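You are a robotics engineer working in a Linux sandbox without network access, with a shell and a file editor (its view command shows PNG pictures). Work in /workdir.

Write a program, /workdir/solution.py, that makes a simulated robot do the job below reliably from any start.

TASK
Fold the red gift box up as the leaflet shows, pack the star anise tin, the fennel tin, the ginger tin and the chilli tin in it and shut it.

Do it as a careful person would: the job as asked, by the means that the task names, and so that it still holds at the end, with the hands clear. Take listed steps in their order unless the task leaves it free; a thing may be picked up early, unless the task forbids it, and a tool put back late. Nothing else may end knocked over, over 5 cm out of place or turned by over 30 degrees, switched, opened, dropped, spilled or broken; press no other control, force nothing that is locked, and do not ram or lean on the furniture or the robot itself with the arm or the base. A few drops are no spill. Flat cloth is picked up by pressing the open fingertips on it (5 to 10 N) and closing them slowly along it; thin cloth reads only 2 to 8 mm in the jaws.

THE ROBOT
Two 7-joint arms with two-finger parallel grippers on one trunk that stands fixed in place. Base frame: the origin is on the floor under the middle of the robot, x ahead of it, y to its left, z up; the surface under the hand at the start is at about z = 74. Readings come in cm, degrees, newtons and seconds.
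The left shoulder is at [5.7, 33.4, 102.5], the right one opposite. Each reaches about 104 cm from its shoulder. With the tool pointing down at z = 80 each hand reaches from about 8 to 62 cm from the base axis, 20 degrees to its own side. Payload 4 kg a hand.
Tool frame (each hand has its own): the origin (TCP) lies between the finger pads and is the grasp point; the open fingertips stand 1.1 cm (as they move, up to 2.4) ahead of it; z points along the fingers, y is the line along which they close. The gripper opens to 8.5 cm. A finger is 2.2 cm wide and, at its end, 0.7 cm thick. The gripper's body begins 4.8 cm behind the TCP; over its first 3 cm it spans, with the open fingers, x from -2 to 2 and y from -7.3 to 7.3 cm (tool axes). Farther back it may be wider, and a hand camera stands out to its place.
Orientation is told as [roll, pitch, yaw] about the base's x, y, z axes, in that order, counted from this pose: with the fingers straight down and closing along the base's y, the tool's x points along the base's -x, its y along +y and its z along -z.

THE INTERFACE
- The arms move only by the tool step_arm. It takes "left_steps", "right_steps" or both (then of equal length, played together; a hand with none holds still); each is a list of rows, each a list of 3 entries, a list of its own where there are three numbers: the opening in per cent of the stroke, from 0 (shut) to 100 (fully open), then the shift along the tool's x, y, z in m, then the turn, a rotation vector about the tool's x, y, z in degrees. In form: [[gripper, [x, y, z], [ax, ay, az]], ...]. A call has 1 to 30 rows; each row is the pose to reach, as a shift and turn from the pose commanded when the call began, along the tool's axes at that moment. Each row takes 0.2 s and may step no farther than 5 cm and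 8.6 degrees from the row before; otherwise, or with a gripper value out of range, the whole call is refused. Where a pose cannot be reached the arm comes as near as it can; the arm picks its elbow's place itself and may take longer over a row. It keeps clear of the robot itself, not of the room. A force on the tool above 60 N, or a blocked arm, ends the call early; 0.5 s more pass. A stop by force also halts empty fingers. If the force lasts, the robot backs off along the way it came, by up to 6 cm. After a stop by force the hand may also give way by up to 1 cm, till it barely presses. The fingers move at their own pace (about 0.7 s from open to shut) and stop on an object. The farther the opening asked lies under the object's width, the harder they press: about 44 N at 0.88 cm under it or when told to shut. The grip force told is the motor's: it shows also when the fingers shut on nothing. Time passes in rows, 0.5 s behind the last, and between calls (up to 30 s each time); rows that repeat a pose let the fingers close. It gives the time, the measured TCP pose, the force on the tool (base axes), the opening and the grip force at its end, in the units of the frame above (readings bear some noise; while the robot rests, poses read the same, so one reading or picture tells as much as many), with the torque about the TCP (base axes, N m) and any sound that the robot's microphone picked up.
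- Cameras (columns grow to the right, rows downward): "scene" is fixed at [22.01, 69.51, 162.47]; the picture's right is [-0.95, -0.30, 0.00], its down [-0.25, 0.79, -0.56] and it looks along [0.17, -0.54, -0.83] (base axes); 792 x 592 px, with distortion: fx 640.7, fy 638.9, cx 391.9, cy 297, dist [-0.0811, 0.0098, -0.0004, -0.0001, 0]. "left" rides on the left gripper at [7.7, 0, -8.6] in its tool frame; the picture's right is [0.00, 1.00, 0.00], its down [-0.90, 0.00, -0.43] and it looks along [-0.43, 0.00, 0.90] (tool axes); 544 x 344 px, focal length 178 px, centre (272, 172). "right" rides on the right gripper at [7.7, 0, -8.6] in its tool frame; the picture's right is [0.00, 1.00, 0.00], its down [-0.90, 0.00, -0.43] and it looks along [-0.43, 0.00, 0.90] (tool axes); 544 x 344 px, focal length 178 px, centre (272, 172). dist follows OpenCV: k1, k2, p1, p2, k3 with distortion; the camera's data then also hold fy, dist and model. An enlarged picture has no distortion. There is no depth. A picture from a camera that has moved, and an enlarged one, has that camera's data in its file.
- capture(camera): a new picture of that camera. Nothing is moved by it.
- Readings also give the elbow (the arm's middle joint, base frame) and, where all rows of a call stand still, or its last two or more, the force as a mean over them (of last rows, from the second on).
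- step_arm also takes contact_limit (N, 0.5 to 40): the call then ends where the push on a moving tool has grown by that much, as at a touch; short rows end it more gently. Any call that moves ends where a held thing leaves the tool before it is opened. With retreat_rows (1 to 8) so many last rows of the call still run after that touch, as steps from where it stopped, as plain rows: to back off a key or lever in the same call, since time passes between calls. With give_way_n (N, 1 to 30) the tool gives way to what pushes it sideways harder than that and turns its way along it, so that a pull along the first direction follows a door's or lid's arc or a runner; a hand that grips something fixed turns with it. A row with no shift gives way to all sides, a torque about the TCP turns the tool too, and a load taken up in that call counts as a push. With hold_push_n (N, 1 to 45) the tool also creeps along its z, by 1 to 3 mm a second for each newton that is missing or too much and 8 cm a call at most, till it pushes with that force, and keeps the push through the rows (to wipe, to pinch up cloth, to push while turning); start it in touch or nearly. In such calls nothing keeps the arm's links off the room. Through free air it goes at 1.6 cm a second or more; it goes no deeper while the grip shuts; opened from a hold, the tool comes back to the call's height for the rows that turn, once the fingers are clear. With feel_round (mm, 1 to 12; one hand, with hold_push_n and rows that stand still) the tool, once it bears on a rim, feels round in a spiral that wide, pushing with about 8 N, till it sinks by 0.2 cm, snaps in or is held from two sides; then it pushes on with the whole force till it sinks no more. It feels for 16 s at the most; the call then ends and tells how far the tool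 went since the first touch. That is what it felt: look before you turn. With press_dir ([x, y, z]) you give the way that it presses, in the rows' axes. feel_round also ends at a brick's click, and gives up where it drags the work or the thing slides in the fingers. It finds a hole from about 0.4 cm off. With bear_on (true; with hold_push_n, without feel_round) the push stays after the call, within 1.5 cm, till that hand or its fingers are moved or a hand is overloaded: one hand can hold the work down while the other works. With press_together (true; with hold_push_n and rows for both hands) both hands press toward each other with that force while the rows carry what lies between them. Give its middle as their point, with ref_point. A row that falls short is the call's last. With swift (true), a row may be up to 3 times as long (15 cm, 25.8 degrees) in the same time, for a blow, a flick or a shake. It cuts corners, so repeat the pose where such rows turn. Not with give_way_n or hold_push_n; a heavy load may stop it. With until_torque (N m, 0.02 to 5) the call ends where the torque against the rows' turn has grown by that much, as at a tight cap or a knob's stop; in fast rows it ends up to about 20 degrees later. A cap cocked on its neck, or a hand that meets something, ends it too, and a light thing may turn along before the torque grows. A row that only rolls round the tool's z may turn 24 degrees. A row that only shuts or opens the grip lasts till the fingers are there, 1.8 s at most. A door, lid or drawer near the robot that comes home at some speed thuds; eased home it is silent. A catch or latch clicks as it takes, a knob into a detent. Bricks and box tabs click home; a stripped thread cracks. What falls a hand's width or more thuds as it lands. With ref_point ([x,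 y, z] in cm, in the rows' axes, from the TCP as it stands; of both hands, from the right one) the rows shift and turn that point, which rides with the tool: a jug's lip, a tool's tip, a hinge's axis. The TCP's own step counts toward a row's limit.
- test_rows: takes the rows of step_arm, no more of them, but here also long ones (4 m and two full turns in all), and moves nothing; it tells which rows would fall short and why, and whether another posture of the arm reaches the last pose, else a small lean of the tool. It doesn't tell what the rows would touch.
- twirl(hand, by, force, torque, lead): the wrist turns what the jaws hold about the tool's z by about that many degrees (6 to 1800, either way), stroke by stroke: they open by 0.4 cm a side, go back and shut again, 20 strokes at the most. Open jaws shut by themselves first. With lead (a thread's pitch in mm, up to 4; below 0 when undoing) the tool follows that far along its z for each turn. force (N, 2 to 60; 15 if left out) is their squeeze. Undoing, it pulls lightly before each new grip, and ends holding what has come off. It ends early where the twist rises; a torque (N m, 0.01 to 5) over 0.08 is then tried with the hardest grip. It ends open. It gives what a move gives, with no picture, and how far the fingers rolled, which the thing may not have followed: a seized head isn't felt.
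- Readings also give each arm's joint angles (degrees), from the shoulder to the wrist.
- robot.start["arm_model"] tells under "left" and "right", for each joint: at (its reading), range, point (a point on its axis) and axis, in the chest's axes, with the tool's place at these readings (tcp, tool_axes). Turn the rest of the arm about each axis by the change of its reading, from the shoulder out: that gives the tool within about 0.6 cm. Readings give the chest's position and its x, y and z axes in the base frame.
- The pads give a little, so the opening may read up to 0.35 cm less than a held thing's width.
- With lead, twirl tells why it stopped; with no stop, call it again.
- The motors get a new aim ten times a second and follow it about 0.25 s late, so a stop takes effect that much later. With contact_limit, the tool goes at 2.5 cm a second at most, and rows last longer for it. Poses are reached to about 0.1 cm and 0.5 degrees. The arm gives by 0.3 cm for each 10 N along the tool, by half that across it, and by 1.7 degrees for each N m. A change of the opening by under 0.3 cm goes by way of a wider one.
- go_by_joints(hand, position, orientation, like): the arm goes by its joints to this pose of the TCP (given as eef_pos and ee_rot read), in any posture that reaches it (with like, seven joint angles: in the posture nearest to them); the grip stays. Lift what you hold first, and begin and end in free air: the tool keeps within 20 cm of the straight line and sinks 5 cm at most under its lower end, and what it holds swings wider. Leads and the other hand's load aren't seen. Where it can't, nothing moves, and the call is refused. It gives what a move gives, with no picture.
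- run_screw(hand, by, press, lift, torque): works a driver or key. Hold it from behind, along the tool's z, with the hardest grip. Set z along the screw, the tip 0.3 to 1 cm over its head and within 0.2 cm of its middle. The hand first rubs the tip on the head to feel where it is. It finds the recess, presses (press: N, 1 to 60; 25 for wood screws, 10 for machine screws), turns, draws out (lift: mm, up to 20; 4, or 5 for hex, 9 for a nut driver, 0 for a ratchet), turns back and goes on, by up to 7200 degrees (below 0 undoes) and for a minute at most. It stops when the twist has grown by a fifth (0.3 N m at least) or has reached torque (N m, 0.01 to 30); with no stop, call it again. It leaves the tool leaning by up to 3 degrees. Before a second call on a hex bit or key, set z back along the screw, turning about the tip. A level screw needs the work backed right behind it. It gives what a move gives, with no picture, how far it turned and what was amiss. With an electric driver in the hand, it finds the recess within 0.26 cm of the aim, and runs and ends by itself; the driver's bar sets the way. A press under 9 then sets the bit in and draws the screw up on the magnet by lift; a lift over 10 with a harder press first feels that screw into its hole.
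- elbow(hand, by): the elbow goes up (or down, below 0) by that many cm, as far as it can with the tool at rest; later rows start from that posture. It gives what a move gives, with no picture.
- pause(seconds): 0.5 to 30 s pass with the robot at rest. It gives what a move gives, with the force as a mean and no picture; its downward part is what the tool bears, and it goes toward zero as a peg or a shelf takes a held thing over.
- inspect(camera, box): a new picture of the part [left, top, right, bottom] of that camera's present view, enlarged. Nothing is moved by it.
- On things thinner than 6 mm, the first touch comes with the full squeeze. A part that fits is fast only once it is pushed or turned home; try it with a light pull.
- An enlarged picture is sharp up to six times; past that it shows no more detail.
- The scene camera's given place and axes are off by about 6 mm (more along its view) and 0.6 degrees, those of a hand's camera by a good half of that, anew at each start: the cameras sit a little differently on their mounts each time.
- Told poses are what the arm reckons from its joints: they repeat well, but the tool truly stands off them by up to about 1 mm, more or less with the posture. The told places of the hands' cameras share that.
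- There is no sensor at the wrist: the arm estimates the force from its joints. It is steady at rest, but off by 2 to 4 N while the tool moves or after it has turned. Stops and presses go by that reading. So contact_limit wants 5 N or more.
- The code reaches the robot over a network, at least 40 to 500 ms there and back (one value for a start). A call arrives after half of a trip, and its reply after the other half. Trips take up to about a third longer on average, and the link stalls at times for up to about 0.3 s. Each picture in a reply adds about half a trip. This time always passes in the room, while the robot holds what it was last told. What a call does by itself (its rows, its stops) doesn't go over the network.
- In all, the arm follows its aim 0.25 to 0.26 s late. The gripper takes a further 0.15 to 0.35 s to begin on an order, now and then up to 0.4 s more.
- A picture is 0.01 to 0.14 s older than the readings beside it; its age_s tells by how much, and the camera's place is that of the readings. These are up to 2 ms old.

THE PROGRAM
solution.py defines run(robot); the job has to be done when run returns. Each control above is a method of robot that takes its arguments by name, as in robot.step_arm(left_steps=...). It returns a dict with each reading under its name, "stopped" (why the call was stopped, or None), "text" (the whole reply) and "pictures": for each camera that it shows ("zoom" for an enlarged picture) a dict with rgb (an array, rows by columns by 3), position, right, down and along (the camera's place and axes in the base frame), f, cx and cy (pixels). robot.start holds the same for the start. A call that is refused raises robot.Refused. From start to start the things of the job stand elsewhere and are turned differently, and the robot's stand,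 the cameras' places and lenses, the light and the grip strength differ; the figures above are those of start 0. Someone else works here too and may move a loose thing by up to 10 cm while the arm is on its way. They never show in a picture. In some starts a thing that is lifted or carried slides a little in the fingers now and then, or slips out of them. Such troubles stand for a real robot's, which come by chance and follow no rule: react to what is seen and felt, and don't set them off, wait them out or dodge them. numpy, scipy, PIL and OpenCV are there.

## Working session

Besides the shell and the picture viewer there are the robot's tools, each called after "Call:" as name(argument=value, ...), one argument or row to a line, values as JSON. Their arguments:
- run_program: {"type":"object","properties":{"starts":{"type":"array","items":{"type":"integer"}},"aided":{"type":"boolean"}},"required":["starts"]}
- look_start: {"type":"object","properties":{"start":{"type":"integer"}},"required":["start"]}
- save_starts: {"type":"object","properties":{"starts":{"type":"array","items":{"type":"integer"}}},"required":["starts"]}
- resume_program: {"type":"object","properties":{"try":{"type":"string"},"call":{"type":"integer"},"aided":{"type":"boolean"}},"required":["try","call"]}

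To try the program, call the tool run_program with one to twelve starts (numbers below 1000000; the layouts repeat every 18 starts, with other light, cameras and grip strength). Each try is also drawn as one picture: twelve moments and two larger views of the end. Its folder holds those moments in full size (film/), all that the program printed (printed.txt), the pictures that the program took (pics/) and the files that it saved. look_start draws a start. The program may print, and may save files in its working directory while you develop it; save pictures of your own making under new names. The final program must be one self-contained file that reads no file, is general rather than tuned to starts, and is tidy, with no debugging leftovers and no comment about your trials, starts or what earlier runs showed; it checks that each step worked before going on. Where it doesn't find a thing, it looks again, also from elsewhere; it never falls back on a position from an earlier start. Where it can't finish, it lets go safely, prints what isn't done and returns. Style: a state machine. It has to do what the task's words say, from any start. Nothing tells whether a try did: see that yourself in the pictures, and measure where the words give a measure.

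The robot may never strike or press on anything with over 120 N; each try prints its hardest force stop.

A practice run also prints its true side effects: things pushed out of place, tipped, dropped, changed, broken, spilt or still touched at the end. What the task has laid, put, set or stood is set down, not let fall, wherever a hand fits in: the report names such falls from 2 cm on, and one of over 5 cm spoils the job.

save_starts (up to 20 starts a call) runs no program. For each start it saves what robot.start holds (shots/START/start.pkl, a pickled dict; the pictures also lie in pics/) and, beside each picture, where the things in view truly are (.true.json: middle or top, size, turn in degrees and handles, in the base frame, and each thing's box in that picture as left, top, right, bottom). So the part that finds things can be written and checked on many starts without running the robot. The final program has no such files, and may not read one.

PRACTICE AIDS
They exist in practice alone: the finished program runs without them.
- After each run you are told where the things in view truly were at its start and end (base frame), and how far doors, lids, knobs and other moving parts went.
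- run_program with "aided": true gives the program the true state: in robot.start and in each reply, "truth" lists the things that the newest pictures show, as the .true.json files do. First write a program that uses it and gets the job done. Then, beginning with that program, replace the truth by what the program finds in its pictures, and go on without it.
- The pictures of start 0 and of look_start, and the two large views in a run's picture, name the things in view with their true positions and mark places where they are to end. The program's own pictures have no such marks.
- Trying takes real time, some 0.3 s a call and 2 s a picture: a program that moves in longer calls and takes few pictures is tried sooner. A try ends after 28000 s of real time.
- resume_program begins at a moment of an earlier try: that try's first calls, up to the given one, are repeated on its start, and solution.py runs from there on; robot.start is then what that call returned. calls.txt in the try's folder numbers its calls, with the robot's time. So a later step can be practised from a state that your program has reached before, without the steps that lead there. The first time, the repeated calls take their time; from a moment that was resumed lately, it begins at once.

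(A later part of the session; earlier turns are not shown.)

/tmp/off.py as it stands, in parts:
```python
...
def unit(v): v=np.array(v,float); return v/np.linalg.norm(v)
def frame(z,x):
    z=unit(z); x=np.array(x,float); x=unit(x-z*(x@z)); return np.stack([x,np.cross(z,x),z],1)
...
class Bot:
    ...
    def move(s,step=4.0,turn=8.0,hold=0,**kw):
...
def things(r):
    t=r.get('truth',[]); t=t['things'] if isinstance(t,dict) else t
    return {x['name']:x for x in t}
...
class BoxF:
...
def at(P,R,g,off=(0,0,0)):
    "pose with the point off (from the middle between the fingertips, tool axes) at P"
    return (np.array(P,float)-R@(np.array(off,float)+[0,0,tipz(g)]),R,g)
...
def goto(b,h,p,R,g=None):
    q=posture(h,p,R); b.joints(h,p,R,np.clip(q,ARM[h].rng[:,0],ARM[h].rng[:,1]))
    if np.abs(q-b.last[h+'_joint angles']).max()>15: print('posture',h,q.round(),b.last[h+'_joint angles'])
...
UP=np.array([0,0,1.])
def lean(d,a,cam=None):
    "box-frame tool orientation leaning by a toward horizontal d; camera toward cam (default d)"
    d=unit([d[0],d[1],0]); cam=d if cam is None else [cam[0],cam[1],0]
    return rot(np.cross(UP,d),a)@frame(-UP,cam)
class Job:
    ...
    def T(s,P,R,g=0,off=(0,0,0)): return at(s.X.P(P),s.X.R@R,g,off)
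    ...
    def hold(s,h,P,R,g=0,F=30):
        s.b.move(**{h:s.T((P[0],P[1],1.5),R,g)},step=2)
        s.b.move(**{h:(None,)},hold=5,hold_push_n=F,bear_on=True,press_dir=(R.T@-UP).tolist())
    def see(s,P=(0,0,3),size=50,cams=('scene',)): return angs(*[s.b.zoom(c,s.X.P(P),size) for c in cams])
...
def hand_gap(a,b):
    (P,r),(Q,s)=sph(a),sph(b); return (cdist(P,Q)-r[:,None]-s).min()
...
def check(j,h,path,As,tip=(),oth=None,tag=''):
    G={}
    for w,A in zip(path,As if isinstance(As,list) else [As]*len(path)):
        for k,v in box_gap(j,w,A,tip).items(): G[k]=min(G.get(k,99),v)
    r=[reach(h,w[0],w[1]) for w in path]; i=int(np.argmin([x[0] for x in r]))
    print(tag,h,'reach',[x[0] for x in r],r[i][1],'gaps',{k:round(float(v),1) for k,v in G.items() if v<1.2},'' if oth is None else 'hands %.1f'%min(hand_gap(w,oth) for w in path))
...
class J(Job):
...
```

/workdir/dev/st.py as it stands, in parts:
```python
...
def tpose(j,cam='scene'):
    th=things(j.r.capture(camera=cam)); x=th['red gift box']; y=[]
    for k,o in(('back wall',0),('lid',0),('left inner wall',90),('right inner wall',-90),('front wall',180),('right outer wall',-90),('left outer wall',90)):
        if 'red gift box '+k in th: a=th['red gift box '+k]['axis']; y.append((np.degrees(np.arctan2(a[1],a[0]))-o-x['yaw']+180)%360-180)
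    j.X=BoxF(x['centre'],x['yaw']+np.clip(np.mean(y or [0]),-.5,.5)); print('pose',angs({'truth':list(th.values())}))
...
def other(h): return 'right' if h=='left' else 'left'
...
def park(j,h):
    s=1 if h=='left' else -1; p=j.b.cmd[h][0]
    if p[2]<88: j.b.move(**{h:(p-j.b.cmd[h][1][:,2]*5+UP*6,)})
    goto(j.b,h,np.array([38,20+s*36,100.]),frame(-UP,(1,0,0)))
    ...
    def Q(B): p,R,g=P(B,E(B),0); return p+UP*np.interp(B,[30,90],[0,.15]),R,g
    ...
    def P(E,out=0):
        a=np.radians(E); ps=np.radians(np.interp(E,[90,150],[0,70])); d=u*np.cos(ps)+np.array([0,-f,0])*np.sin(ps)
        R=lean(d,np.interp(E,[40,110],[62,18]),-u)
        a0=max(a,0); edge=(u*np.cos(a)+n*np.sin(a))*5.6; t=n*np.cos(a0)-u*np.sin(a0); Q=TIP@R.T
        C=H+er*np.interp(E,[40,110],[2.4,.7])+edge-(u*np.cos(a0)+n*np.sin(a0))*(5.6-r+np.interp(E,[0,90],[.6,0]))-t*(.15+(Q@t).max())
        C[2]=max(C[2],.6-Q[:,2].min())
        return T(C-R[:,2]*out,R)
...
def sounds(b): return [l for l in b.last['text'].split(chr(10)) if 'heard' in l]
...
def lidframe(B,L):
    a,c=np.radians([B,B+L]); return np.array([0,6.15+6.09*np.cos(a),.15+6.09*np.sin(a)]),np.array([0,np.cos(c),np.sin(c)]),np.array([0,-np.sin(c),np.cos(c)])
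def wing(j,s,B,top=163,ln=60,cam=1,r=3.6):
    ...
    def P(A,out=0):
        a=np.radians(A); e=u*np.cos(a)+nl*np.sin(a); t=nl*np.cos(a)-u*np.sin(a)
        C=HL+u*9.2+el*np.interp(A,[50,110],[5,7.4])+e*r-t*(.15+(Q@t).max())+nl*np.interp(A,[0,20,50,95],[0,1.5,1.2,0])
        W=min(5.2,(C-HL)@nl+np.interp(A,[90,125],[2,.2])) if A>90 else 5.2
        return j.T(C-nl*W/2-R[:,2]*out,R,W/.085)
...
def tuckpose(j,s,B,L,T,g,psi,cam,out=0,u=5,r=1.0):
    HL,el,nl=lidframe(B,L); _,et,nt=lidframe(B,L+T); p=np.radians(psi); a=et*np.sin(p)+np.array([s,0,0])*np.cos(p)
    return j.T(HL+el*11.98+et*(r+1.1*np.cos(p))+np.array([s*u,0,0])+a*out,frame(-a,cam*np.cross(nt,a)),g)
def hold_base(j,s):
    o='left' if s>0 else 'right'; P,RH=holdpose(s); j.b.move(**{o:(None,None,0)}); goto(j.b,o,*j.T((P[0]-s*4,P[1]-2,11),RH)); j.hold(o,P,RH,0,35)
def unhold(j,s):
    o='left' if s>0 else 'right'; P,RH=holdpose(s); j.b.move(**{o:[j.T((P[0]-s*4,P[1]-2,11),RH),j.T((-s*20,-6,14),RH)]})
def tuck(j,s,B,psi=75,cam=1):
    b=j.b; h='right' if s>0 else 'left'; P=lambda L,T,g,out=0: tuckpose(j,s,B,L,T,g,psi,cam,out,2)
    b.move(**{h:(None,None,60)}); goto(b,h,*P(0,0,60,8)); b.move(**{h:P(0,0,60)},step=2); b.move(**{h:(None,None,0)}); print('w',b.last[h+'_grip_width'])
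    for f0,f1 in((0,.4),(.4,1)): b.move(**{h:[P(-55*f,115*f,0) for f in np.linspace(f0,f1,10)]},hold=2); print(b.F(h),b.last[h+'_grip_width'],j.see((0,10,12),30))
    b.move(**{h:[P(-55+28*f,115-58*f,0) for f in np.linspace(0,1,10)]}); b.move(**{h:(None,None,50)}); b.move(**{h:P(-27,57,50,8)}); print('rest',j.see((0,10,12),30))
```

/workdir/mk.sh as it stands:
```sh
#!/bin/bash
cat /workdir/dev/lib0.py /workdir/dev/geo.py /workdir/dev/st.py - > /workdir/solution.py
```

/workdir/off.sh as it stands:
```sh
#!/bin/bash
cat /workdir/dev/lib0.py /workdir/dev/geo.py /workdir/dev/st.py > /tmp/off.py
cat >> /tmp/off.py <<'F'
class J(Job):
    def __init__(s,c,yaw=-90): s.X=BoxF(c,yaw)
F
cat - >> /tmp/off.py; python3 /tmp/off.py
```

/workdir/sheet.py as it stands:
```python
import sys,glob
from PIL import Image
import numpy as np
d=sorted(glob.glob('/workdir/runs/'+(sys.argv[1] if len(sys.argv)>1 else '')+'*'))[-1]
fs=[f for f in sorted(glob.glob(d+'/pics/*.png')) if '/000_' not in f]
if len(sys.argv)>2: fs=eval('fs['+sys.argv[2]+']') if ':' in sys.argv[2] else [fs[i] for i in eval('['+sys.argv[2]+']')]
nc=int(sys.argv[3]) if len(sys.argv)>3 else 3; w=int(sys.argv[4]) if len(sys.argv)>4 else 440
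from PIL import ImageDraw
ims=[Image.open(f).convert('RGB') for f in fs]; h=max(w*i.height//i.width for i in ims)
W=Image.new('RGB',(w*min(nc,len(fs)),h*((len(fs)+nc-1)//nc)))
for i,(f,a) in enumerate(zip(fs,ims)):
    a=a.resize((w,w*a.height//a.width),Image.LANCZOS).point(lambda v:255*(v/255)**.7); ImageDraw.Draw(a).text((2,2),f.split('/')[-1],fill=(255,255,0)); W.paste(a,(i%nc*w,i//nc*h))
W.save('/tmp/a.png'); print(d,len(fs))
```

Call:
resume_program(
  try="050_start2",
  call=196,
  aided=true,
)

```text
start 2: the program ran to its end; ended at 592 s after 42 calls; force stops 0; side effects: gift box front is still touched; gift box flap is still touched; gift box left dust is still touched; picture: runs/051_start2/film.png
truly, at the start (base frame, cm): red gift box middle [33.5, 16.3, 74.1], turned -82.0 degrees; star anise tin middle [32.7, -30.1, 76.0], turned -170.0 degrees; red gift box inside top [33.9, 16.3, 74.3], turned -82.0 degrees; fennel tin middle [38.6, -25.1, 76.0], turned -145.0 degrees; ginger tin middle [27.6, -24.2, 76.0], turned -120.0 degrees; chilli tin middle [33.6, -19.2, 76.0], turned -95.0 degrees; red gift box right lid wing middle [53.3, 7.5, 74.1], turned to 0.0 degrees (shut 90.0, open 0.0); red gift box right back ear middle [44.3, 5.0, 74.1], turned to 0.0 degrees (shut 90.0, open 0.0); red gift box lid middle [51.6, 18.9, 74.1], turned to -0.0 degrees (shut 90.0, open 0.0); red gift box tuck flap middle [60.2, 20.1, 74.1], turned to -0.0 degrees (shut 90.0, open 0.0); red gift box back wall middle [42.6, 17.6, 74.1], turned to -0.0 degrees (shut 90.0, open 0.0); leaflet middle [77.8, 21.2, 87.3], turned -85.0 degrees; red t-shirt middle [63.8, -33.2, 78.8], its own corners (two of the hem, then the upper outer ends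) [[73.2, -32.4, 74.7], [62.8, -35.1, 74.6], [71.9, -20.3, 75.6], [70.7, -39.2, 74.5]], the middle of its top edge [52.8, -30.0, 74.9], 12% lying open; red gift box right outer wall middle [35.4, 3.0, 74.1], turned to 0.0 degrees (shut 90.0, open 0.0); red gift box right wall top middle [35.9, -0.3, 74.1], turned to 0.0 degrees (shut 90.0, open 0.0); spice tray middle [33.1, -24.6, 74.6], turned -140.0 degrees
truly, at the end (base frame, cm): red gift box middle [48.7, 20.8, 76.0], turned -96.0 degrees; star anise tin middle [32.7, -30.1, 76.0], turned -170.0 degrees; red gift box inside top [49.0, 20.8, 76.3], turned -96.0 degrees; fennel tin middle [38.6, -25.1, 76.0], turned -145.0 degrees; ginger tin middle [27.6, -24.2, 76.0], turned -120.0 degrees; chilli tin middle [33.6, -19.2, 76.0], turned -95.0 degrees; red gift box left front ear middle [45.2, 31.2, 77.9], turned to 89.5 degrees (shut 90.0, open 0.0); red gift box front wall middle [41.7, 21.5, 76.9], turned to 84.7 degrees (shut 90.0, open 0.0); red gift box left inner wall middle [48.7, 30.5, 78.9], turned to 86.6 degrees (shut 90.0, open 0.0); red gift box left wall top middle [47.8, 31.0, 81.8], turned to 92.7 degrees (shut 90.0, open 0.0); red gift box left outer wall middle [48.8, 31.2, 78.9], turned to 89.6 degrees (shut 90.0, open 0.0); red gift box lid middle [50.1, 20.7, 89.2], turned to 4.0 degrees (shut 90.0, open 0.0); red gift box left back ear middle [52.0, 30.5, 79.8], turned to 89.6 degrees (shut 90.0, open 0.0); red gift box left lid wing middle [49.0, 29.2, 88.5], turned to 111.4 degrees (shut 90.0, open 0.0); red gift box back wall middle [53.5, 20.3, 80.8], turned to 91.3 degrees (shut 90.0, open 0.0); red gift box tuck flap middle [46.0, 21.1, 96.7], turned to 18.2 degrees (shut 90.0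, open 0.0)
truly, parts that move: red gift box right lid wing turns from 90 (shut) to 0 (open) degrees: 0 at the start, 0 to 168.6 on the way, 92.2 at the end; red gift box right back ear turns from 90 (shut) to 0 (open) degrees: 0 at the start, 0 to 0 on the way, 0 at the end; red gift box lid turns from 90 (shut) to 0 (open) degrees: -0 at the start, -5.3 to 7.5 on the way, 4 at the end; red gift box tuck flap turns from 90 (shut) to 0 (open) degrees: -0 at the start, -0.7 to 18.3 on the way, 18.2 at the end; red gift box back wall turns from 90 (shut) to 0 (open) degrees: -0 at the start, -0 to 91.3 on the way, 91.3 at the end; red gift box right outer wall turns from 90 (shut) to 0 (open) degrees: 0 at the start, 0 to 89.6 on the way, 89.6 at the end; red gift box right wall top turns from 90 (shut) to 0 (open) degrees: 0 at the start, 0 to 92.2 on the way, 91.7 at the end; red gift box left lid wing turns from 90 (shut) to 0 (open) degrees: 0.2 at the start, 0.1 to 163.1 on the way, 111.4 at the end
pose lfe=90 rfe=90 lbe=90 lo=90 lt=93 li=86 rt=92 lw=0 rw=0 | [44.3, 22.1, 74.1] -90.0 0
40 [ 3.08  4.4  -1.64] 5.28 F=88 B=91 L=7 rfe=90 lbe=90 lt=93 ro=90 rt=92 ri=88 lw=28 | [44.4, 22.2, 74.1] -90.0 0
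102 [ 0.65  7.23 -0.92] 5.07 F=88 B=91 L=1 rfe=90 lbe=90 lt=93 ro=90 rt=92 ri=88 lw=104 | [44.4, 22.2, 74.1] -90.0 0
163 [-1.13  4.14  0.58] 1.56 F=88 B=90 L=-5 T=-0 rfe=90 lt=93 ro=90 rt=92 ri=88 lw=163 | [44.4, 22.2, 74.1] -90.0 0
rest F=88 B=90 L=-2 rfe=90 li=86 ro=90 rt=92 ri=88 lw=87 rw=0 | [44.4, 22.3, 74.1] -90.0 0
40 [ 1.6  -0.32  3.33] 5.36 F=91 lfe=90 lbe=90 lo=90 lt=93 li=86 ro=90 rt=92 lw=115 rw=27 | [46.8, 21.0, 74.5] -99.0 3
102 [-0.98 -3.69  1.67] 5.67 F=91 L=3 lfe=90 lbe=90 lo=90 lt=93 li=86 ro=90 rt=92 rw=85 | [47.6, 21.3, 75.1] -95.0 10
163 [ 3.22 -5.59  5.28] 1.77 F=91 L=8 lfe=90 lbe=90 lo=90 lt=93 li=86 rt=92 lw=128 rw=169 | [48.2, 21.6, 75.4] -92.0 12
rest F=91 B=91 lfe=90 lbe=90 lo=90 lt=93 li=86 rt=92 lw=124 rw=92 | [48.3, 21.3, 75.5] -93.0 13
w 0.0
[1.77 2.33 6.43] 0.0 F=87 B=91 L=3 T=8 lfe=90 lbe=90 lo=90 lt=93 li=87 lw=116 | [48.7, 20.9, 76.2] -95.0 19
HANDS -0.1
STOP stopped in row 12 (right hand): the arm was blocked; the commanded pose is now the measure
```

```bash
cd /workdir; python3 sheet.py 051 3,4,5,8 4 450
```

```text
/workdir/runs/051_start2 4
```

View /tmp/a.png

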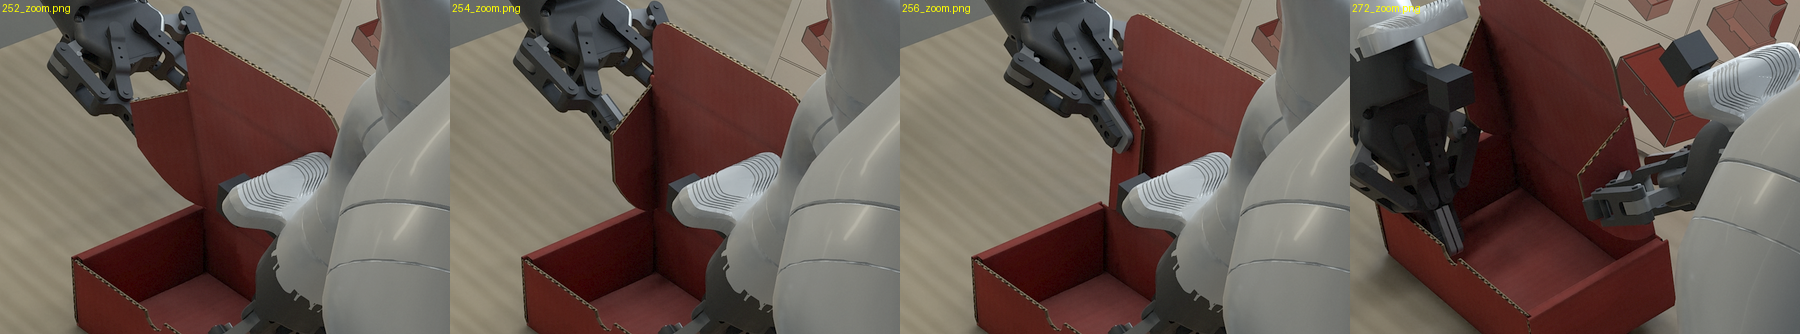

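```bash
cd /workdir; ./off.sh <<'E'
j=J((44.2,22))
A0=dict(F=88,B=90,**{n+k:90 for n in 'lr' for k in('o','t','i','fe','be','w')})
for s in(-1,1):
  h='right' if s>0 else 'left'
  for P,ln,dv in(((0,-2.3),15,-.4),((0,-1.8),20,-.5),((0,-1.5),20,-.8)):
    RH=lean((-s,dv),ln,(0,-1)); H=j.T((*P,.3),RH); check(j,other(h),[j.T(np.array((*P,.3))-RH[:,2]*o,RH) for o in(0,4,10)],A0,tip=('base',),tag=str((P,ln,dv)))
    LT=[(0,0),(-20,30),(-40,70),(-55,115)]
    print('   wing',min(hand_gap(w,H) for w in wing(j,s,88)[0]).round(1),'tuck',[min(hand_gap(tuckpose(j,s,88,L,T,0,psi,cam,0,u),H) for L,T in LT).round(1) for psi,u in((75,2),(60,1)) for cam in(1,-1)])
  for psi,u in((75,2),(60,1),(50,0)): check(j,h,[tuckpose(j,s,88,L,T,40,psi,-1,0,u) for L,T in LT],[{**A0,'L':L,'T':T} for L,T in LT],tip=('T',),tag='tuck'+str(psi))
E
```

```text
((0, -2.3), 15, -0.4) right reach [66, 64, 63] [ 39.  45. -28.  81.  24.  45. 108.  20.] gaps {} 
   wing 7.0 tuck [np.float64(3.3), np.float64(-0.3), np.float64(4.9), np.float64(1.7)]
((0, -1.8), 20, -0.5) right reach [60, 57, 55] [ 45.  40. -15.  89.  13.  32. 115.  10.] gaps {'rt': 0.8, 'ri': 0.8} 
   wing 7.6 tuck [np.float64(4.6), np.float64(1.1), np.float64(6.2), np.float64(3.0)]
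((0, -1.5), 20, -0.8) right reach [60, 58, 56] [ 58.  40.   0.  89.   4.  31. 119.   0.] gaps {'F': 1.1, 'rt': 1.1, 'ri': 1.1} 
   wing 7.7 tuck [np.float64(4.6), np.float64(0.8), np.float64(6.2), np.float64(3.2)]
tuck75 left reach [53, 48, 30, 4] [   1.   38.    0.  141. -163.   58. -100.    0.] gaps {'L': -0.3, 'T': 0.7} 
tuck60 left reach [51, 47, 30, 10] [ -13.   41.    0.  135. -131.   60. -110.    0.] gaps {'L': -0.3, 'T': 0.7} 
tuck50 left reach [49, 47, 32, 16] [ -13.   45.    7.  129. -114.   68. -121.    5.] gaps {'L': -0.2, 'T': 0.6, 'lw': 0.6} 
((0, -2.3), 15, -0.4) left reach [16, 16, 19] [  -1.   36.   -9.  129.  -44.   12. -142.   -5.] gaps {} 
   wing 7.0 tuck [np.float64(-0.3), np.float64(3.3), np.float64(1.7), np.float64(4.9)]
((0, -1.8), 20, -0.5) left reach [13, 13, 15] [   1.   36.    0.  132.  -84.   18. -100.    0.] gaps {'lt': 0.8, 'li': 0.8} 
   wing 7.6 tuck [np.float64(1.1), np.float64(4.6), np.float64(3.0), np.float64(6.2)]
((0, -1.5), 20, -0.8) left reach [10, 10, 11] [  -2.   36.   -8.  135. -115.   11.  -70.   -5.] gaps {'F': 1.1, 'lt': 1.1, 'li': 1.1} 
   wing 7.7 tuck [np.float64(0.8), np.float64(4.6), np.float64(3.2), np.float64(6.2)]
tuck75 right reach [35, 41, 60, 53] [  46.   51.    6.   45.  -18.   76. -130.   -5.] gaps {'L': -0.3, 'T': 0.7} 
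tuck60 right reach [54, 58, 61, 31] [ 23.  60. -48. 102. 142.  56. 129.  40.] gaps {'L': -0.3, 'T': 0.7} 
tuck50 right reach [63, 65, 56, 17] [  8.  75. -70. 104. 155.  57. 146.  65.] gaps {'L': -0.2, 'T': 0.6} 
```

```bash
cd /workdir; python3 - <<'E'
s=open('dev/st.py').read()
i=s.index('def hold_base'); k=s.index('def tuck(j')
s=s[:i]+'''def hold_base(j,s):
    o='left' if s>0 else 'right'; P=np.array([0,-2.3,.3]); RH=lean((-s,-.2),15,(0,-1)); j.b.move(**{o:(None,None,0)}); goto(j.b,o,*j.T(P-RH[:,2]*9+(0,-3,0),RH)); j.b.move(**{o:j.T(P-RH[:,2]*7,RH)}); j.hold(o,P,RH,0,35)
def unhold(j,s):
    o='left' if s>0 else 'right'; P=np.array([0,-2.3,.3]); RH=lean((-s,-.2),15,(0,-1)); j.b.move(**{o:[j.T(P-RH[:,2]*8,RH),j.T((-s*4,-8,11),RH),j.T((-s*22,-8,14),RH)]})
'''+s[k:]
s=s.replace("def tuck(j,s,B,psi=75,cam=1)","def tuck(j,s,B,psi=65,cam=-1)").replace("psi,cam,out,2)","psi,cam,out,1)")
s+='''
def shift2(j,c,yaw,s=1):
    b=j.b; h='right' if s>0 else 'left'; RW=frame(-UP,(0,-1,0)); Q=lambda w,g: j.T((s*10,-2.5,w),RW,g)
    b.move(**{h:(None,None,45)}); goto(b,h,*Q(10,45)); b.move(**{h:Q(3,45)},step=1.5); b.move(**{h:(None,None,0)}); print('w',b.last[h+'_grip_width'])
    j.X=BoxF(c,yaw); b.move(**{h:Q(3.1,0)},step=1,turn=3); b.move(**{h:(None,None,45)}); b.move(**{h:Q(12,45)})
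def tins(j):
    b=j.b; h='right'; th=things(j.r.capture(camera='scene'))
    for name,(u,v,ln) in zip(('star anise','fennel','ginger','chilli'),((-3.3,2.7,10),(3.3,2.7,10),(-3.3,-2.2,0),(3.3,-2.2,0))):
        c=np.array(th[name+' tin']['centre']); R=j.X.R@lean((0,-1),ln); G=lambda P,g: at(P+R[:,2]*.6,R,g)
        b.move(right=(None,None,74)); goto(b,h,*G(c+UP*9,74)); b.move(right=G(c,74),step=1.5); b.move(right=(None,None,35)); w=b.last['right_grip_width']; b.move(right=G(c+UP*10,35),hold=3); print(name,w,b.last['right_grip_force'],b.F(h))
        D=j.X.P(u,v,1.92); b.move(right=[G(j.X.P(12,-6,11),35),G(j.X.P(u,-4,10.5),35),G(D+UP*7,35)]); b.move(right=G(D,35),step=1.2,hold=1); b.move(right=(None,None,61)); b.move(right=[G(D+UP*7,61),G(j.X.P(u,-4,10.5),61),G(j.X.P(12,-6,11),61)])
    print({k:x['centre'] for k,x in things(j.r.capture(camera='scene')).items() if 'tin' in k})
def ridge(j,B,L,T,xr,rf,W=None,u=1):
    HL,el,nl=lidframe(B,L); _,et,nt=lidframe(B,L+T); C=HL+el*11.98+(u,0,0); A=C-el*xr-nl*.15
    F=C+et*rf-nt*.15 if W is None else A-(0,W,0); y=unit(F-A); x=np.array([1.,0,0])
    return j.T((A+F)/2,np.stack([x,y,np.cross(x,y)],1),np.linalg.norm(F-A)/.085)
KEY=[(50,45,1.5,3.7),(50,80,3.2,3.7),(52,110,4.5,3.6),(62,110,4.5,3.4),(71,106,4.5,3.1)]
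def close(j,B):
    b=j.b; h='right'; T=j.T; RH=lean((-1,0),25); keys=['L','T','lw','rw','F','B']
    def rep(t): print(t,b.F(h),b.last[h+'_grip_width'],j.see((0,0,8),30),sounds(b))
    b.move(left=(None,None,0),right=(None,None,85)); goto(b,'left',*T((-13,-1,12),RH)); b.move(left=T((-10.6,-1,7),RH),step=1.5); b.move(left=(None,),hold=5,hold_push_n=25,bear_on=True,press_dir=(RH.T@-UP).tolist())
    p,R,g=ridge(j,B,-34,56,1.2,0,7.2); goto(b,h,p+UP*8,R); b.move(right=(p,R,g),step=2); rep('start')
    b.move(right=[ridge(j,B,L,56,np.interp(L,[0,50],[1.2,1.5]),0,7.2) for L in np.linspace(-34,50,20)]); rep(50)
    b.move(right=[ridge(j,B,50,56,1.5,0,W) for W in np.linspace(7.2,5,5)],hold=2)
    for k0,k1 in zip(KEY,KEY[1:]): b.move(right=[ridge(j,B,*k) for k in np.linspace(k0,k1,8)],hold=1); rep(k1)
    b.move(right=ridge(j,B,72,90,4.5,0,7),turn=3,hold=2); rep('open')
    b.move(right=[ridge(j,B,L,90,4.5,0,7) for L in np.linspace(72,92,8)],hold=2); rep('down')
    b.move(right=(b.cmd[h][0]+UP*6,)); b.move(right=(None,None,0)); rep('free')
    R=frame(-UP,(1,0,0)); b.move(right=T((1,-4.3,7),R),step=1); b.move(right=(None,),hold=5,hold_push_n=10); rep('press'); b.move(right=(b.cmd[h][0]+UP*8,)); b.move(left=T((-14,-1,14),RH)); rep('end')
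'''
open('dev/st.py','w').write(s)
E
./mk.sh <<'E'
def run(robot):
    j=Job(robot,(44.3,22.1),-90); b=j.b; tpose(j)
    hold_base(j,-1); wing(j,-1,88,165); unhold(j,-1); b.move(left=(j.X.P(-22,-8,16),))
    hold_base(j,1); wing(j,1,90,165); b.move(right=(b.cmd['right'][0]+j.X.D(3,0,16),)); tuck(j,1,90); unhold(j,1); park(j,'left'); b.move(right=(j.X.P(20,-6,28),)); tpose(j)
    shift2(j,(42,14),-90); tpose(j)
E
```

```text
(no output)
```

Call:
resume_program(
  try="050_start2",
  call=196,
  aided=true,
)

```text
start 2: the program ran to its end; ended at 664 s after 61 calls; force stops 0; side effects: none; picture: runs/052_start2/film.png
truly, at the start (base frame, cm): red gift box middle [33.5, 16.3, 74.1], turned -82.0 degrees; star anise tin middle [32.7, -30.1, 76.0], turned -170.0 degrees; red gift box inside top [33.9, 16.3, 74.3], turned -82.0 degrees; fennel tin middle [38.6, -25.1, 76.0], turned -145.0 degrees; ginger tin middle [27.6, -24.2, 76.0], turned -120.0 degrees; chilli tin middle [33.6, -19.2, 76.0], turned -95.0 degrees; red gift box right lid wing middle [53.3, 7.5, 74.1], turned to 0.0 degrees (shut 90.0, open 0.0); red gift box right back ear middle [44.3, 5.0, 74.1], turned to 0.0 degrees (shut 90.0, open 0.0); red gift box lid middle [51.6, 18.9, 74.1], turned to -0.0 degrees (shut 90.0, open 0.0); red gift box tuck flap middle [60.2, 20.1, 74.1], turned to -0.0 degrees (shut 90.0, open 0.0); red gift box back wall middle [42.6, 17.6, 74.1], turned to -0.0 degrees (shut 90.0, open 0.0); leaflet middle [77.8, 21.2, 87.3], turned -85.0 degrees; red t-shirt middle [63.8, -33.2, 78.8], its own corners (two of the hem, then the upper outer ends) [[73.2, -32.4, 74.7], [62.8, -35.1, 74.6], [71.9, -20.3, 75.6], [70.7, -39.2, 74.5]],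 the middle of its top edge [52.8, -30.0, 74.9], 12% lying open; red gift box right outer wall middle [35.4, 3.0, 74.1], turned to 0.0 degrees (shut 90.0, open 0.0); red gift box right wall top middle [35.9, -0.3, 74.1], turned to 0.0 degrees (shut 90.0, open 0.0); spice tray middle [33.1, -24.6, 74.6], turned -140.0 degrees
truly, at the end (base frame, cm): red gift box middle [42.0, 13.9, 74.1], turned -90.0 degrees; star anise tin middle [32.7, -30.1, 76.0], turned -170.0 degrees; red gift box inside top [42.4, 13.9, 74.3], turned -90.0 degrees; fennel tin middle [38.6, -25.1, 76.0], turned -145.0 degrees; ginger tin middle [27.6, -24.2, 76.0], turned -120.0 degrees; chilli tin middle [33.6, -19.2, 76.0], turned -95.0 degrees; red gift box right wall top middle [42.0, 3.9, 80.3], turned to 89.8 degrees (shut 90.0, open 0.0); red gift box right lid wing middle [49.0, 4.7, 86.7], turned to 89.8 degrees (shut 90.0, open 0.0); red gift box right front ear middle [38.5, 3.9, 77.1], turned to 89.5 degrees (shut 90.0, open 0.0); red gift box right inner wall middle [42.0, 4.3, 77.3], turned to 89.6 degrees (shut 90.0, open 0.0); red gift box right outer wall middle [42.0, 3.6, 77.2], turned to 89.5 degrees (shut 90.0, open 0.0); red gift box front wall middle [35.8, 13.9, 77.2], turned to 88.5 degrees (shut 90.0, open 0.0); red gift box lid middle [51.0, 13.9, 85.8], turned to -17.3 degrees (shut 90.0, open 0.0); red gift box tuck flap middle [52.0, 13.9, 93.6], turned to 52.9 degrees (shut 90.0, open 0.0); red gift box back wall middle [48.5, 13.9, 77.2], turned to 84.7 degrees (shut 90.0, open 0.0); red gift box left lid wing middle [49.0, 23.2, 86.7], turned to 88.1 degrees (shut 90.0, open 0.0)
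truly, parts that move: red gift box right lid wing turns from 90 (shut) to 0 (open) degrees: 0 at the start, 0 to 163.7 on the way, 89.8 at the end; red gift box right back ear turns from 90 (shut) to 0 (open) degrees: 0 at the start, 0 to 0 on the way, 0 at the end; red gift box lid turns from 90 (shut) to 0 (open) degrees: -0 at the start, -43.9 to -0 on the way, -17.3 at the end; red gift box tuck flap turns from 90 (shut) to 0 (open) degrees: -0 at the start, -0 to 109.9 on the way, 52.9 at the end; red gift box back wall turns from 90 (shut) to 0 (open) degrees: -0 at the start, -0 to 91.3 on the way, 84.7 at the end; red gift box right outer wall turns from 90 (shut) to 0 (open) degrees: 0 at the start, 0 to 89.7 on the way, 89.5 at the end; red gift box right wall top turns from 90 (shut) to 0 (open) degrees: 0 at the start, 0 to 91.9 on the way, 89.8 at the end; red gift box left lid wing turns from 90 (shut) to 0 (open) degrees: 0.1 at the start, 0.1 to 164.3 on the way, 88.1 at the end
pose lfe=90 rfe=90 lbe=90 lo=90 lt=93 li=86 rt=92 lw=0 rw=0 | [44.3, 22.1, 74.1] -90.0 0
41 [ 3.64  3.83 -0.34] 5.28 F=88 B=91 rfe=90 lbe=90 lt=92 li=87 ro=90 rt=91 ri=88 lw=33 | [44.5, 22.3, 74.1] -90.0 0
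103 [ 1.4   5.97 -0.07] 5.04 F=88 B=91 lfe=90 rfe=90 lt=92 li=87 ro=90 rt=91 ri=88 lw=108 | [44.5, 22.3, 74.1] -90.0 0
165 [-1.28  5.02 -0.24] 1.43 F=88 B=91 L=-4 T=-0 rfe=90 li=87 ro=90 rt=91 ri=88 lw=164 | [44.5, 22.3, 74.1] -90.0 0
rest F=88 B=91 lfe=90 rfe=90 lo=90 li=87 ro=90 rt=91 ri=88 lw=88 | [44.5, 22.4, 74.1] -90.0 0
41 [ 1.05 -0.89  4.05] 5.28 F=88 B=91 lfe=90 rfe=90 lo=90 lt=92 li=87 rt=91 ri=88 rw=34 | [44.4, 22.0, 74.1] -90.0 0
103 [-0.81 -0.21  3.45] 5.07 F=88 B=91 lfe=90 rfe=90 lo=90 lt=92 li=87 rt=91 ri=88 rw=104 | [44.4, 22.0, 74.1] -90.0 0
165 [-2.48  1.52  3.14] 1.43 F=88 B=91 L=-2 T=-0 lfe=90 lo=90 lt=92 li=87 rt=91 rw=164 | [44.4, 22.0, 74.1] -90.0 0
rest F=88 B=91 lfe=90 rfe=90 lbe=90 lo=90 lt=92 li=87 ri=88 rw=90 | [44.5, 22.0, 74.1] -90.0 0
w 0.29
[-4.29  0.91  2.85] 0.31 F=88 B=85 L=-11 T=39 lfe=90 rfe=90 lo=90 lt=92 li=87 ri=88 | [44.5, 22.0, 74.1] -90.0 0
[0.55 0.88 9.35] 0.31 F=88 B=85 L=-44 T=110 lfe=90 lo=90 lt=92 li=87 ri=88 rw=90 | [44.5, 22.0, 74.1] -90.0 0
rest F=88 B=85 T=53 lfe=90 rfe=90 lo=90 lt=92 li=88 ro=90 ri=88 | [44.5, 22.0, 74.1] -90.0 0
pose F=88 L=-17 T=53 rfe=90 lt=92 ro=90 rt=91 ri=88 lw=88 rw=90 | [44.5, 22.2, 74.1] -90.0 0
w 0.96
pose F=88 B=85 L=-17 T=53 rfe=90 ro=90 rt=90 ri=90 lw=88 rw=90 | [42.0, 13.9, 74.1] -90.0 0
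```

```bash
cd /workdir
./mk.sh <<'E'
def run(robot):
    j=Job(robot,(42,13.9),-90); b=j.b
    tins(j); tpose(j); close(j,89); park(j,'left'); park(j,'right'); tpose(j); print(j.see((0,0,3),30))
E
```

```text
(no output)
```

Call:
resume_program(
  try="052_start2",
  call=257,
  aided=true,
)

```text
start 2: the program ran to its end; ended at 820 s after 76 calls; force stops 0; side effects: gift box flap is still touched; picture: runs/053_start2/film.png
truly, at the start (base frame, cm): red gift box middle [33.5, 16.3, 74.1], turned -82.0 degrees; star anise tin middle [32.7, -30.1, 76.0], turned -170.0 degrees; red gift box inside top [33.9, 16.3, 74.3], turned -82.0 degrees; fennel tin middle [38.6, -25.1, 76.0], turned -145.0 degrees; ginger tin middle [27.6, -24.2, 76.0], turned -120.0 degrees; chilli tin middle [33.6, -19.2, 76.0], turned -95.0 degrees; red gift box right lid wing middle [53.3, 7.5, 74.1], turned to 0.0 degrees (shut 90.0, open 0.0); red gift box right back ear middle [44.3, 5.0, 74.1], turned to 0.0 degrees (shut 90.0, open 0.0); red gift box lid middle [51.6, 18.9, 74.1], turned to -0.0 degrees (shut 90.0, open 0.0); red gift box tuck flap middle [60.2, 20.1, 74.1], turned to -0.0 degrees (shut 90.0, open 0.0); red gift box back wall middle [42.6, 17.6, 74.1], turned to -0.0 degrees (shut 90.0, open 0.0); leaflet middle [77.8, 21.2, 87.3], turned -85.0 degrees; red t-shirt middle [63.8, -33.2, 78.8], its own corners (two of the hem, then the upper outer ends) [[73.2, -32.4, 74.7], [62.8, -35.1, 74.6], [71.9, -20.3, 75.6], [70.7, -39.2, 74.5]], the middle of its top edge [52.8, -30.0, 74.9], 12% lying open; red gift box right outer wall middle [35.4, 3.0, 74.1], turned to 0.0 degrees (shut 90.0, open 0.0); red gift box right wall top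 middle [35.9, -0.3, 74.1], turned to 0.0 degrees (shut 90.0, open 0.0); spice tray middle [33.1, -24.6, 74.6], turned -140.0 degrees
truly, at the end (base frame, cm): red gift box middle [37.5, -9.2, 77.5], turned 0.0 degrees; star anise tin middle [32.6, -32.4, 76.0], turned -168.0 degrees; fennel tin middle [40.8, -9.5, 79.3], turned -52.0 degrees; ginger tin middle [34.2, -13.4, 76.9], turned -23.0 degrees; chilli tin middle [40.8, -13.4, 76.9], turned -6.0 degrees; red gift box tuck flap middle [37.5, -15.9, 96.9], turned to -45.3 degrees (shut 90.0, open 0.0); red gift box lid middle [37.5, -11.7, 90.0], turned to 12.3 degrees (shut 90.0, open 0.0); red gift box right lid wing middle [46.7, -13.4, 88.4], turned to 89.7 degrees (shut 90.0, open 0.0); red gift box left lid wing middle [28.2, -13.3, 88.5], turned to 88.2 degrees (shut 90.0, open 0.0); red gift box back wall middle [37.5, -5.7, 83.3], turned to 91.2 degrees (shut 90.0, open 0.0); red gift box right wall top middle [47.5, -12.5, 82.6], turned to 89.2 degrees (shut 90.0, open 0.0); red gift box left wall top middle [27.4, -12.4, 82.7], turned to 91.1 degrees (shut 90.0, open 0.0); red gift box right back ear middle [47.5, -8.0, 81.6], turned to 89.6 degrees (shut 90.0, open 0.0); red gift box right inner wall middle [47.1, -10.9, 80.0], turned to 90.1 degrees (shut 90.0, open 0.0); red gift box left back ear middle [27.5, -7.9, 81.7], turned to 89.6 degrees (shut 90.0, open 0.0); red gift box right outer wall middle [47.8, -10.9, 80.0], turned to 89.5 degrees (shut 90.0, open 0.0)
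truly, parts that move: red gift box right lid wing turns from 90 (shut) to 0 (open) degrees: 0 at the start, 0 to 163.7 on the way, 89.7 at the end; red gift box right back ear turns from 90 (shut) to 0 (open) degrees: 0 at the start, 0 to 89.6 on the way, 89.6 at the end; red gift box lid turns from 90 (shut) to 0 (open) degrees: -0 at the start, -43.9 to 95.4 on the way, 12.3 at the end; red gift box tuck flap turns from 90 (shut) to 0 (open) degrees: -0 at the start, -92.8 to 109.9 on the way, -45.3 at the end; red gift box back wall turns from 90 (shut) to 0 (open) degrees: -0 at the start, -0 to 91.3 on the way, 91.2 at the end; red gift box right outer wall turns from 90 (shut) to 0 (open) degrees: 0 at the start, 0 to 89.7 on the way, 89.5 at the end; red gift box right wall top turns from 90 (shut) to 0 (open) degrees: 0 at the start, 0 to 91.9 on the way, 89.2 at the end; red gift box left lid wing turns from 90 (shut) to 0 (open) degrees: 0.1 at the start, 0.1 to 164.3 on the way, 88.2 at the end
NOTE ['right hand out of reach, approached as far as the arm can: row 5 (row 5: joint 4 at its end (1 is at the shoulder); short by 1.4 cm and 0.0 degrees)']
star anise 2.96 0.1 [-0.77 -0.26  1.94]
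fennel 4.55 19.7 [-2.24 -0.36  1.84]
ginger 4.52 19.9 [0.16 0.   2.39]
chilli 4.52 19.9 [0.08 0.99 1.83]
{'star anise tin': [32.7, -30.1, 76.0], 'fennel tin': [44.5, 10.6, 75.9], 'ginger tin': [39.8, 17.0, 75.9], 'chilli tin': [39.8, 10.5, 75.9]}
pose F=88 B=85 L=-17 T=53 rfe=90 lt=92 ro=90 rt=90 ri=90 rw=90 | [42.0, 13.9, 74.1] -90.0 0
start [-0.4  2.1  5.5] 7.36 F=88 L=-24 T=56 lfe=90 lbe=90 lo=90 lt=92 li=88 lw=88 rw=90 | [42.0, 13.9, 74.1] -90.0 0 []
50 [0.1 0.4 4.4] 7.36 F=88 L=46 T=45 lfe=90 lbe=90 lo=90 lt=92 li=88 lw=88 rw=90 | [42.0, 13.9, 74.1] -90.0 0 []
(50, 80, 3.2, 3.7) [-15.8  -7.9  21.6] 6.6 F=88 L=51 T=50 lfe=90 lbe=90 lo=90 lt=92 li=88 lw=88 rw=90 | [42.2, 13.9, 74.1] -90.0 0 []
(52, 110, 4.5, 3.6) [-3.5 -6.1 10.2] 8.37 F=88 L=49 T=72 lfe=90 lbe=90 lo=90 lt=92 li=88 lw=88 rw=90 | [42.2, 13.9, 74.1] -90.0 0 []
(62, 110, 4.5, 3.4) [-7.9 -5.2 11.5] 8.4 F=88 L=58 T=70 lfe=90 lbe=90 lo=90 lt=92 li=88 lw=88 rw=90 | [42.2, 13.9, 74.1] -90.0 0 []
(71, 106, 4.5, 3.1) [-8.7 -2.6 12.8] 8.4 F=88 L=66 T=66 lfe=90 lbe=90 lo=90 lt=92 li=88 lw=88 rw=90 | [42.3, 13.9, 74.1] -89.0 0 []
open [-12.24  -5.02  11.31] 8.48 F=88 L=72 T=29 lfe=90 lbe=90 lo=90 lt=91 li=88 lw=88 rw=90 | [42.5, 14.0, 74.1] -89.0 0 []
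down [-11.03  -5.8    4.66] 7.41 F=88 L=95 T=-10 lfe=90 rfe=90 lbe=90 lo=90 lt=91 li=88 lw=89 | [43.2, 14.2, 74.1] -87.0 0 []
LEFT stopped in row 2 (right hand): the held thing left the tool; the commanded pose is now the measured one
LEFT stopped in row 1 (right hand): the held thing left the tool; the commanded pose is now the measured one
free [1.5 6.8 2.1] 0.88 F=88 L=80 T=-69 lfe=90 lbe=90 lo=90 lt=91 li=88 rt=89 lw=89 | [43.8, 14.2, 74.1] -84.0 0 []
press [ 1.37  5.99 12.38] 0.57 F=88 L=94 T=-92 lfe=90 lbe=90 lo=90 lt=91 li=88 rt=89 lw=89 | [43.8, 14.2, 74.1] -84.0 0 []
end [0.8 1.  1.4] 0.31 F=88 L=57 T=-58 lfe=90 lbe=90 lo=90 lt=91 li=88 lw=88 rw=90 | [41.8, 13.2, 74.1] -91.0 0 []
pose B=91 L=12 T=-45 lbe=90 lt=91 ro=90 rt=89 ri=90 lw=88 rw=90 | [37.5, -9.3, 77.5] 0.0 32
B=91 L=12 T=-45 lbe=90 rbe=90 lt=91 rt=89 ri=90 lw=88 rw=90 | [37.5, -9.2, 77.5] 0.0 32
```

```bash
cd /workdir; ls runs/053_start2/pics | grep zoom.png | head -8 | tr '\n' ' '; cat sheet.py
```

```text
356_zoom.png 358_zoom.png 361_zoom.png 363_zoom.png 366_zoom.png 368_zoom.png 370_zoom.png 372_zoom.png import sys,glob
from PIL import Image
import numpy as np
d=sorted(glob.glob('/workdir/runs/'+(sys.argv[1] if len(sys.argv)>1 else '')+'*'))[-1]
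fs=[f for f in sorted(glob.glob(d+'/pics/*.png')) if '/000_' not in f]
if len(sys.argv)>2: fs=eval('fs['+sys.argv[2]+']') if ':' in sys.argv[2] else [fs[i] for i in eval('['+sys.argv[2]+']')]
nc=int(sys.argv[3]) if len(sys.argv)>3 else 3; w=int(sys.argv[4]) if len(sys.argv)>4 else 440
from PIL import ImageDraw
ims=[Image.open(f).convert('RGB') for f in fs]; h=max(w*i.height//i.width for i in ims)
W=Image.new('RGB',(w*min(nc,len(fs)),h*((len(fs)+nc-1)//nc)))
for i,(f,a) in enumerate(zip(fs,ims)):
    a=a.resize((w,w*a.height//a.width),Image.LANCZOS).point(lambda v:255*(v/255)**.7); ImageDraw.Draw(a).text((2,2),f.split('/')[-1],fill=(255,255,0)); W.paste(a,(i%nc*w,i//nc*h))
W.save('/tmp/a.png'); print(d,len(fs))
```

```bash
cd /workdir; python3 sheet.py 053 3:7 4 450
```

```text
/workdir/runs/053_start2 4
```

View /tmp/a.png

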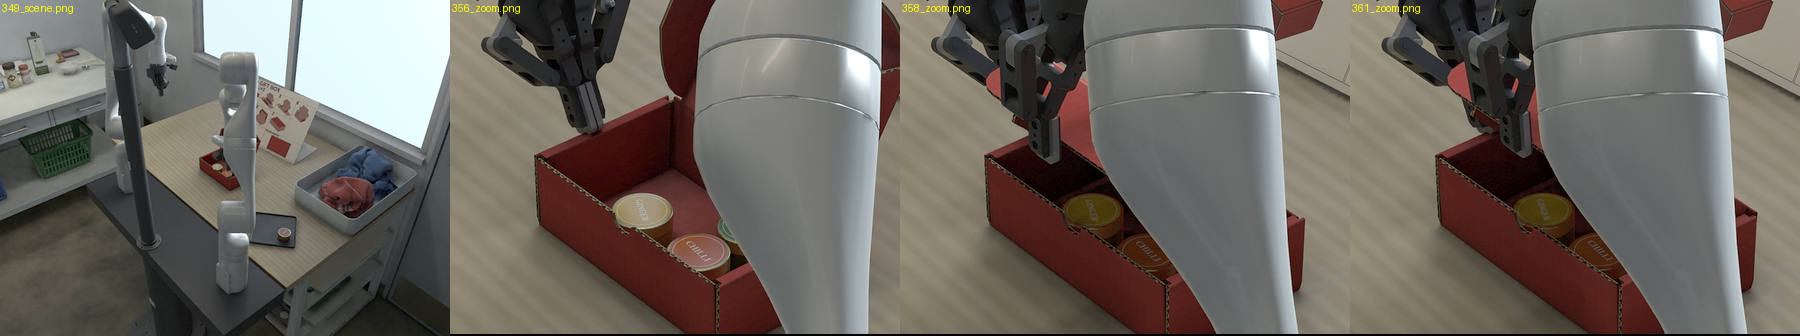

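```bash
cd /workdir; python3 - <<'E'
s=open('dev/st.py').read()
s=s.replace("def ridge(j,B,L,T,xr,rf,W=None,u=1):","def ridge(j,B,L,T,xr,rf,W=None,tilt=0,u=1):").replace("A-(0,W,0);","A+W*np.array([0,-np.cos(np.radians(tilt)),np.sin(np.radians(tilt))]);")
s=s.replace("KEY=[(50,45,1.5,3.7),(50,80,3.2,3.7),","KEY=[(50,22,1.5,3.4),(50,55,1.5,3.4),(50,80,3,3.5),")
s=s.replace("np.interp(L,[0,50],[1.2,1.5]),0,7.2) for","np.interp(L,[0,50],[1.2,1.5]),0,8.2,np.interp(L,[20,50],[0,18])) for").replace("1.2,0,7.2); goto","1.2,0,8.2); goto").replace("right=(None,None,85)","right=(None,None,96)")
s=s.replace("b.move(right=[ridge(j,B,50,56,1.5,0,W) for W in np.linspace(7.2,5,5)],hold=2)","b.move(right=[ridge(j,B,50,56,1.5,0,W,18) for W in np.linspace(8.2,4.8,8)],hold=2); rep('over')")
open('dev/st.py','w').write(s)
E
grep capture runs/053_start2/calls.txt | tail -3
./mk.sh <<'E'
def run(robot):
    j=Job(robot,(42,13.9),-90); b=j.b
    close(j,90); park(j,'left'); park(j,'right'); tpose(j); print(j.see((0,0,3),30))
E
```

```text
295 746.9 s capture
296 747.1 s capture
332 819.8 s capture
```

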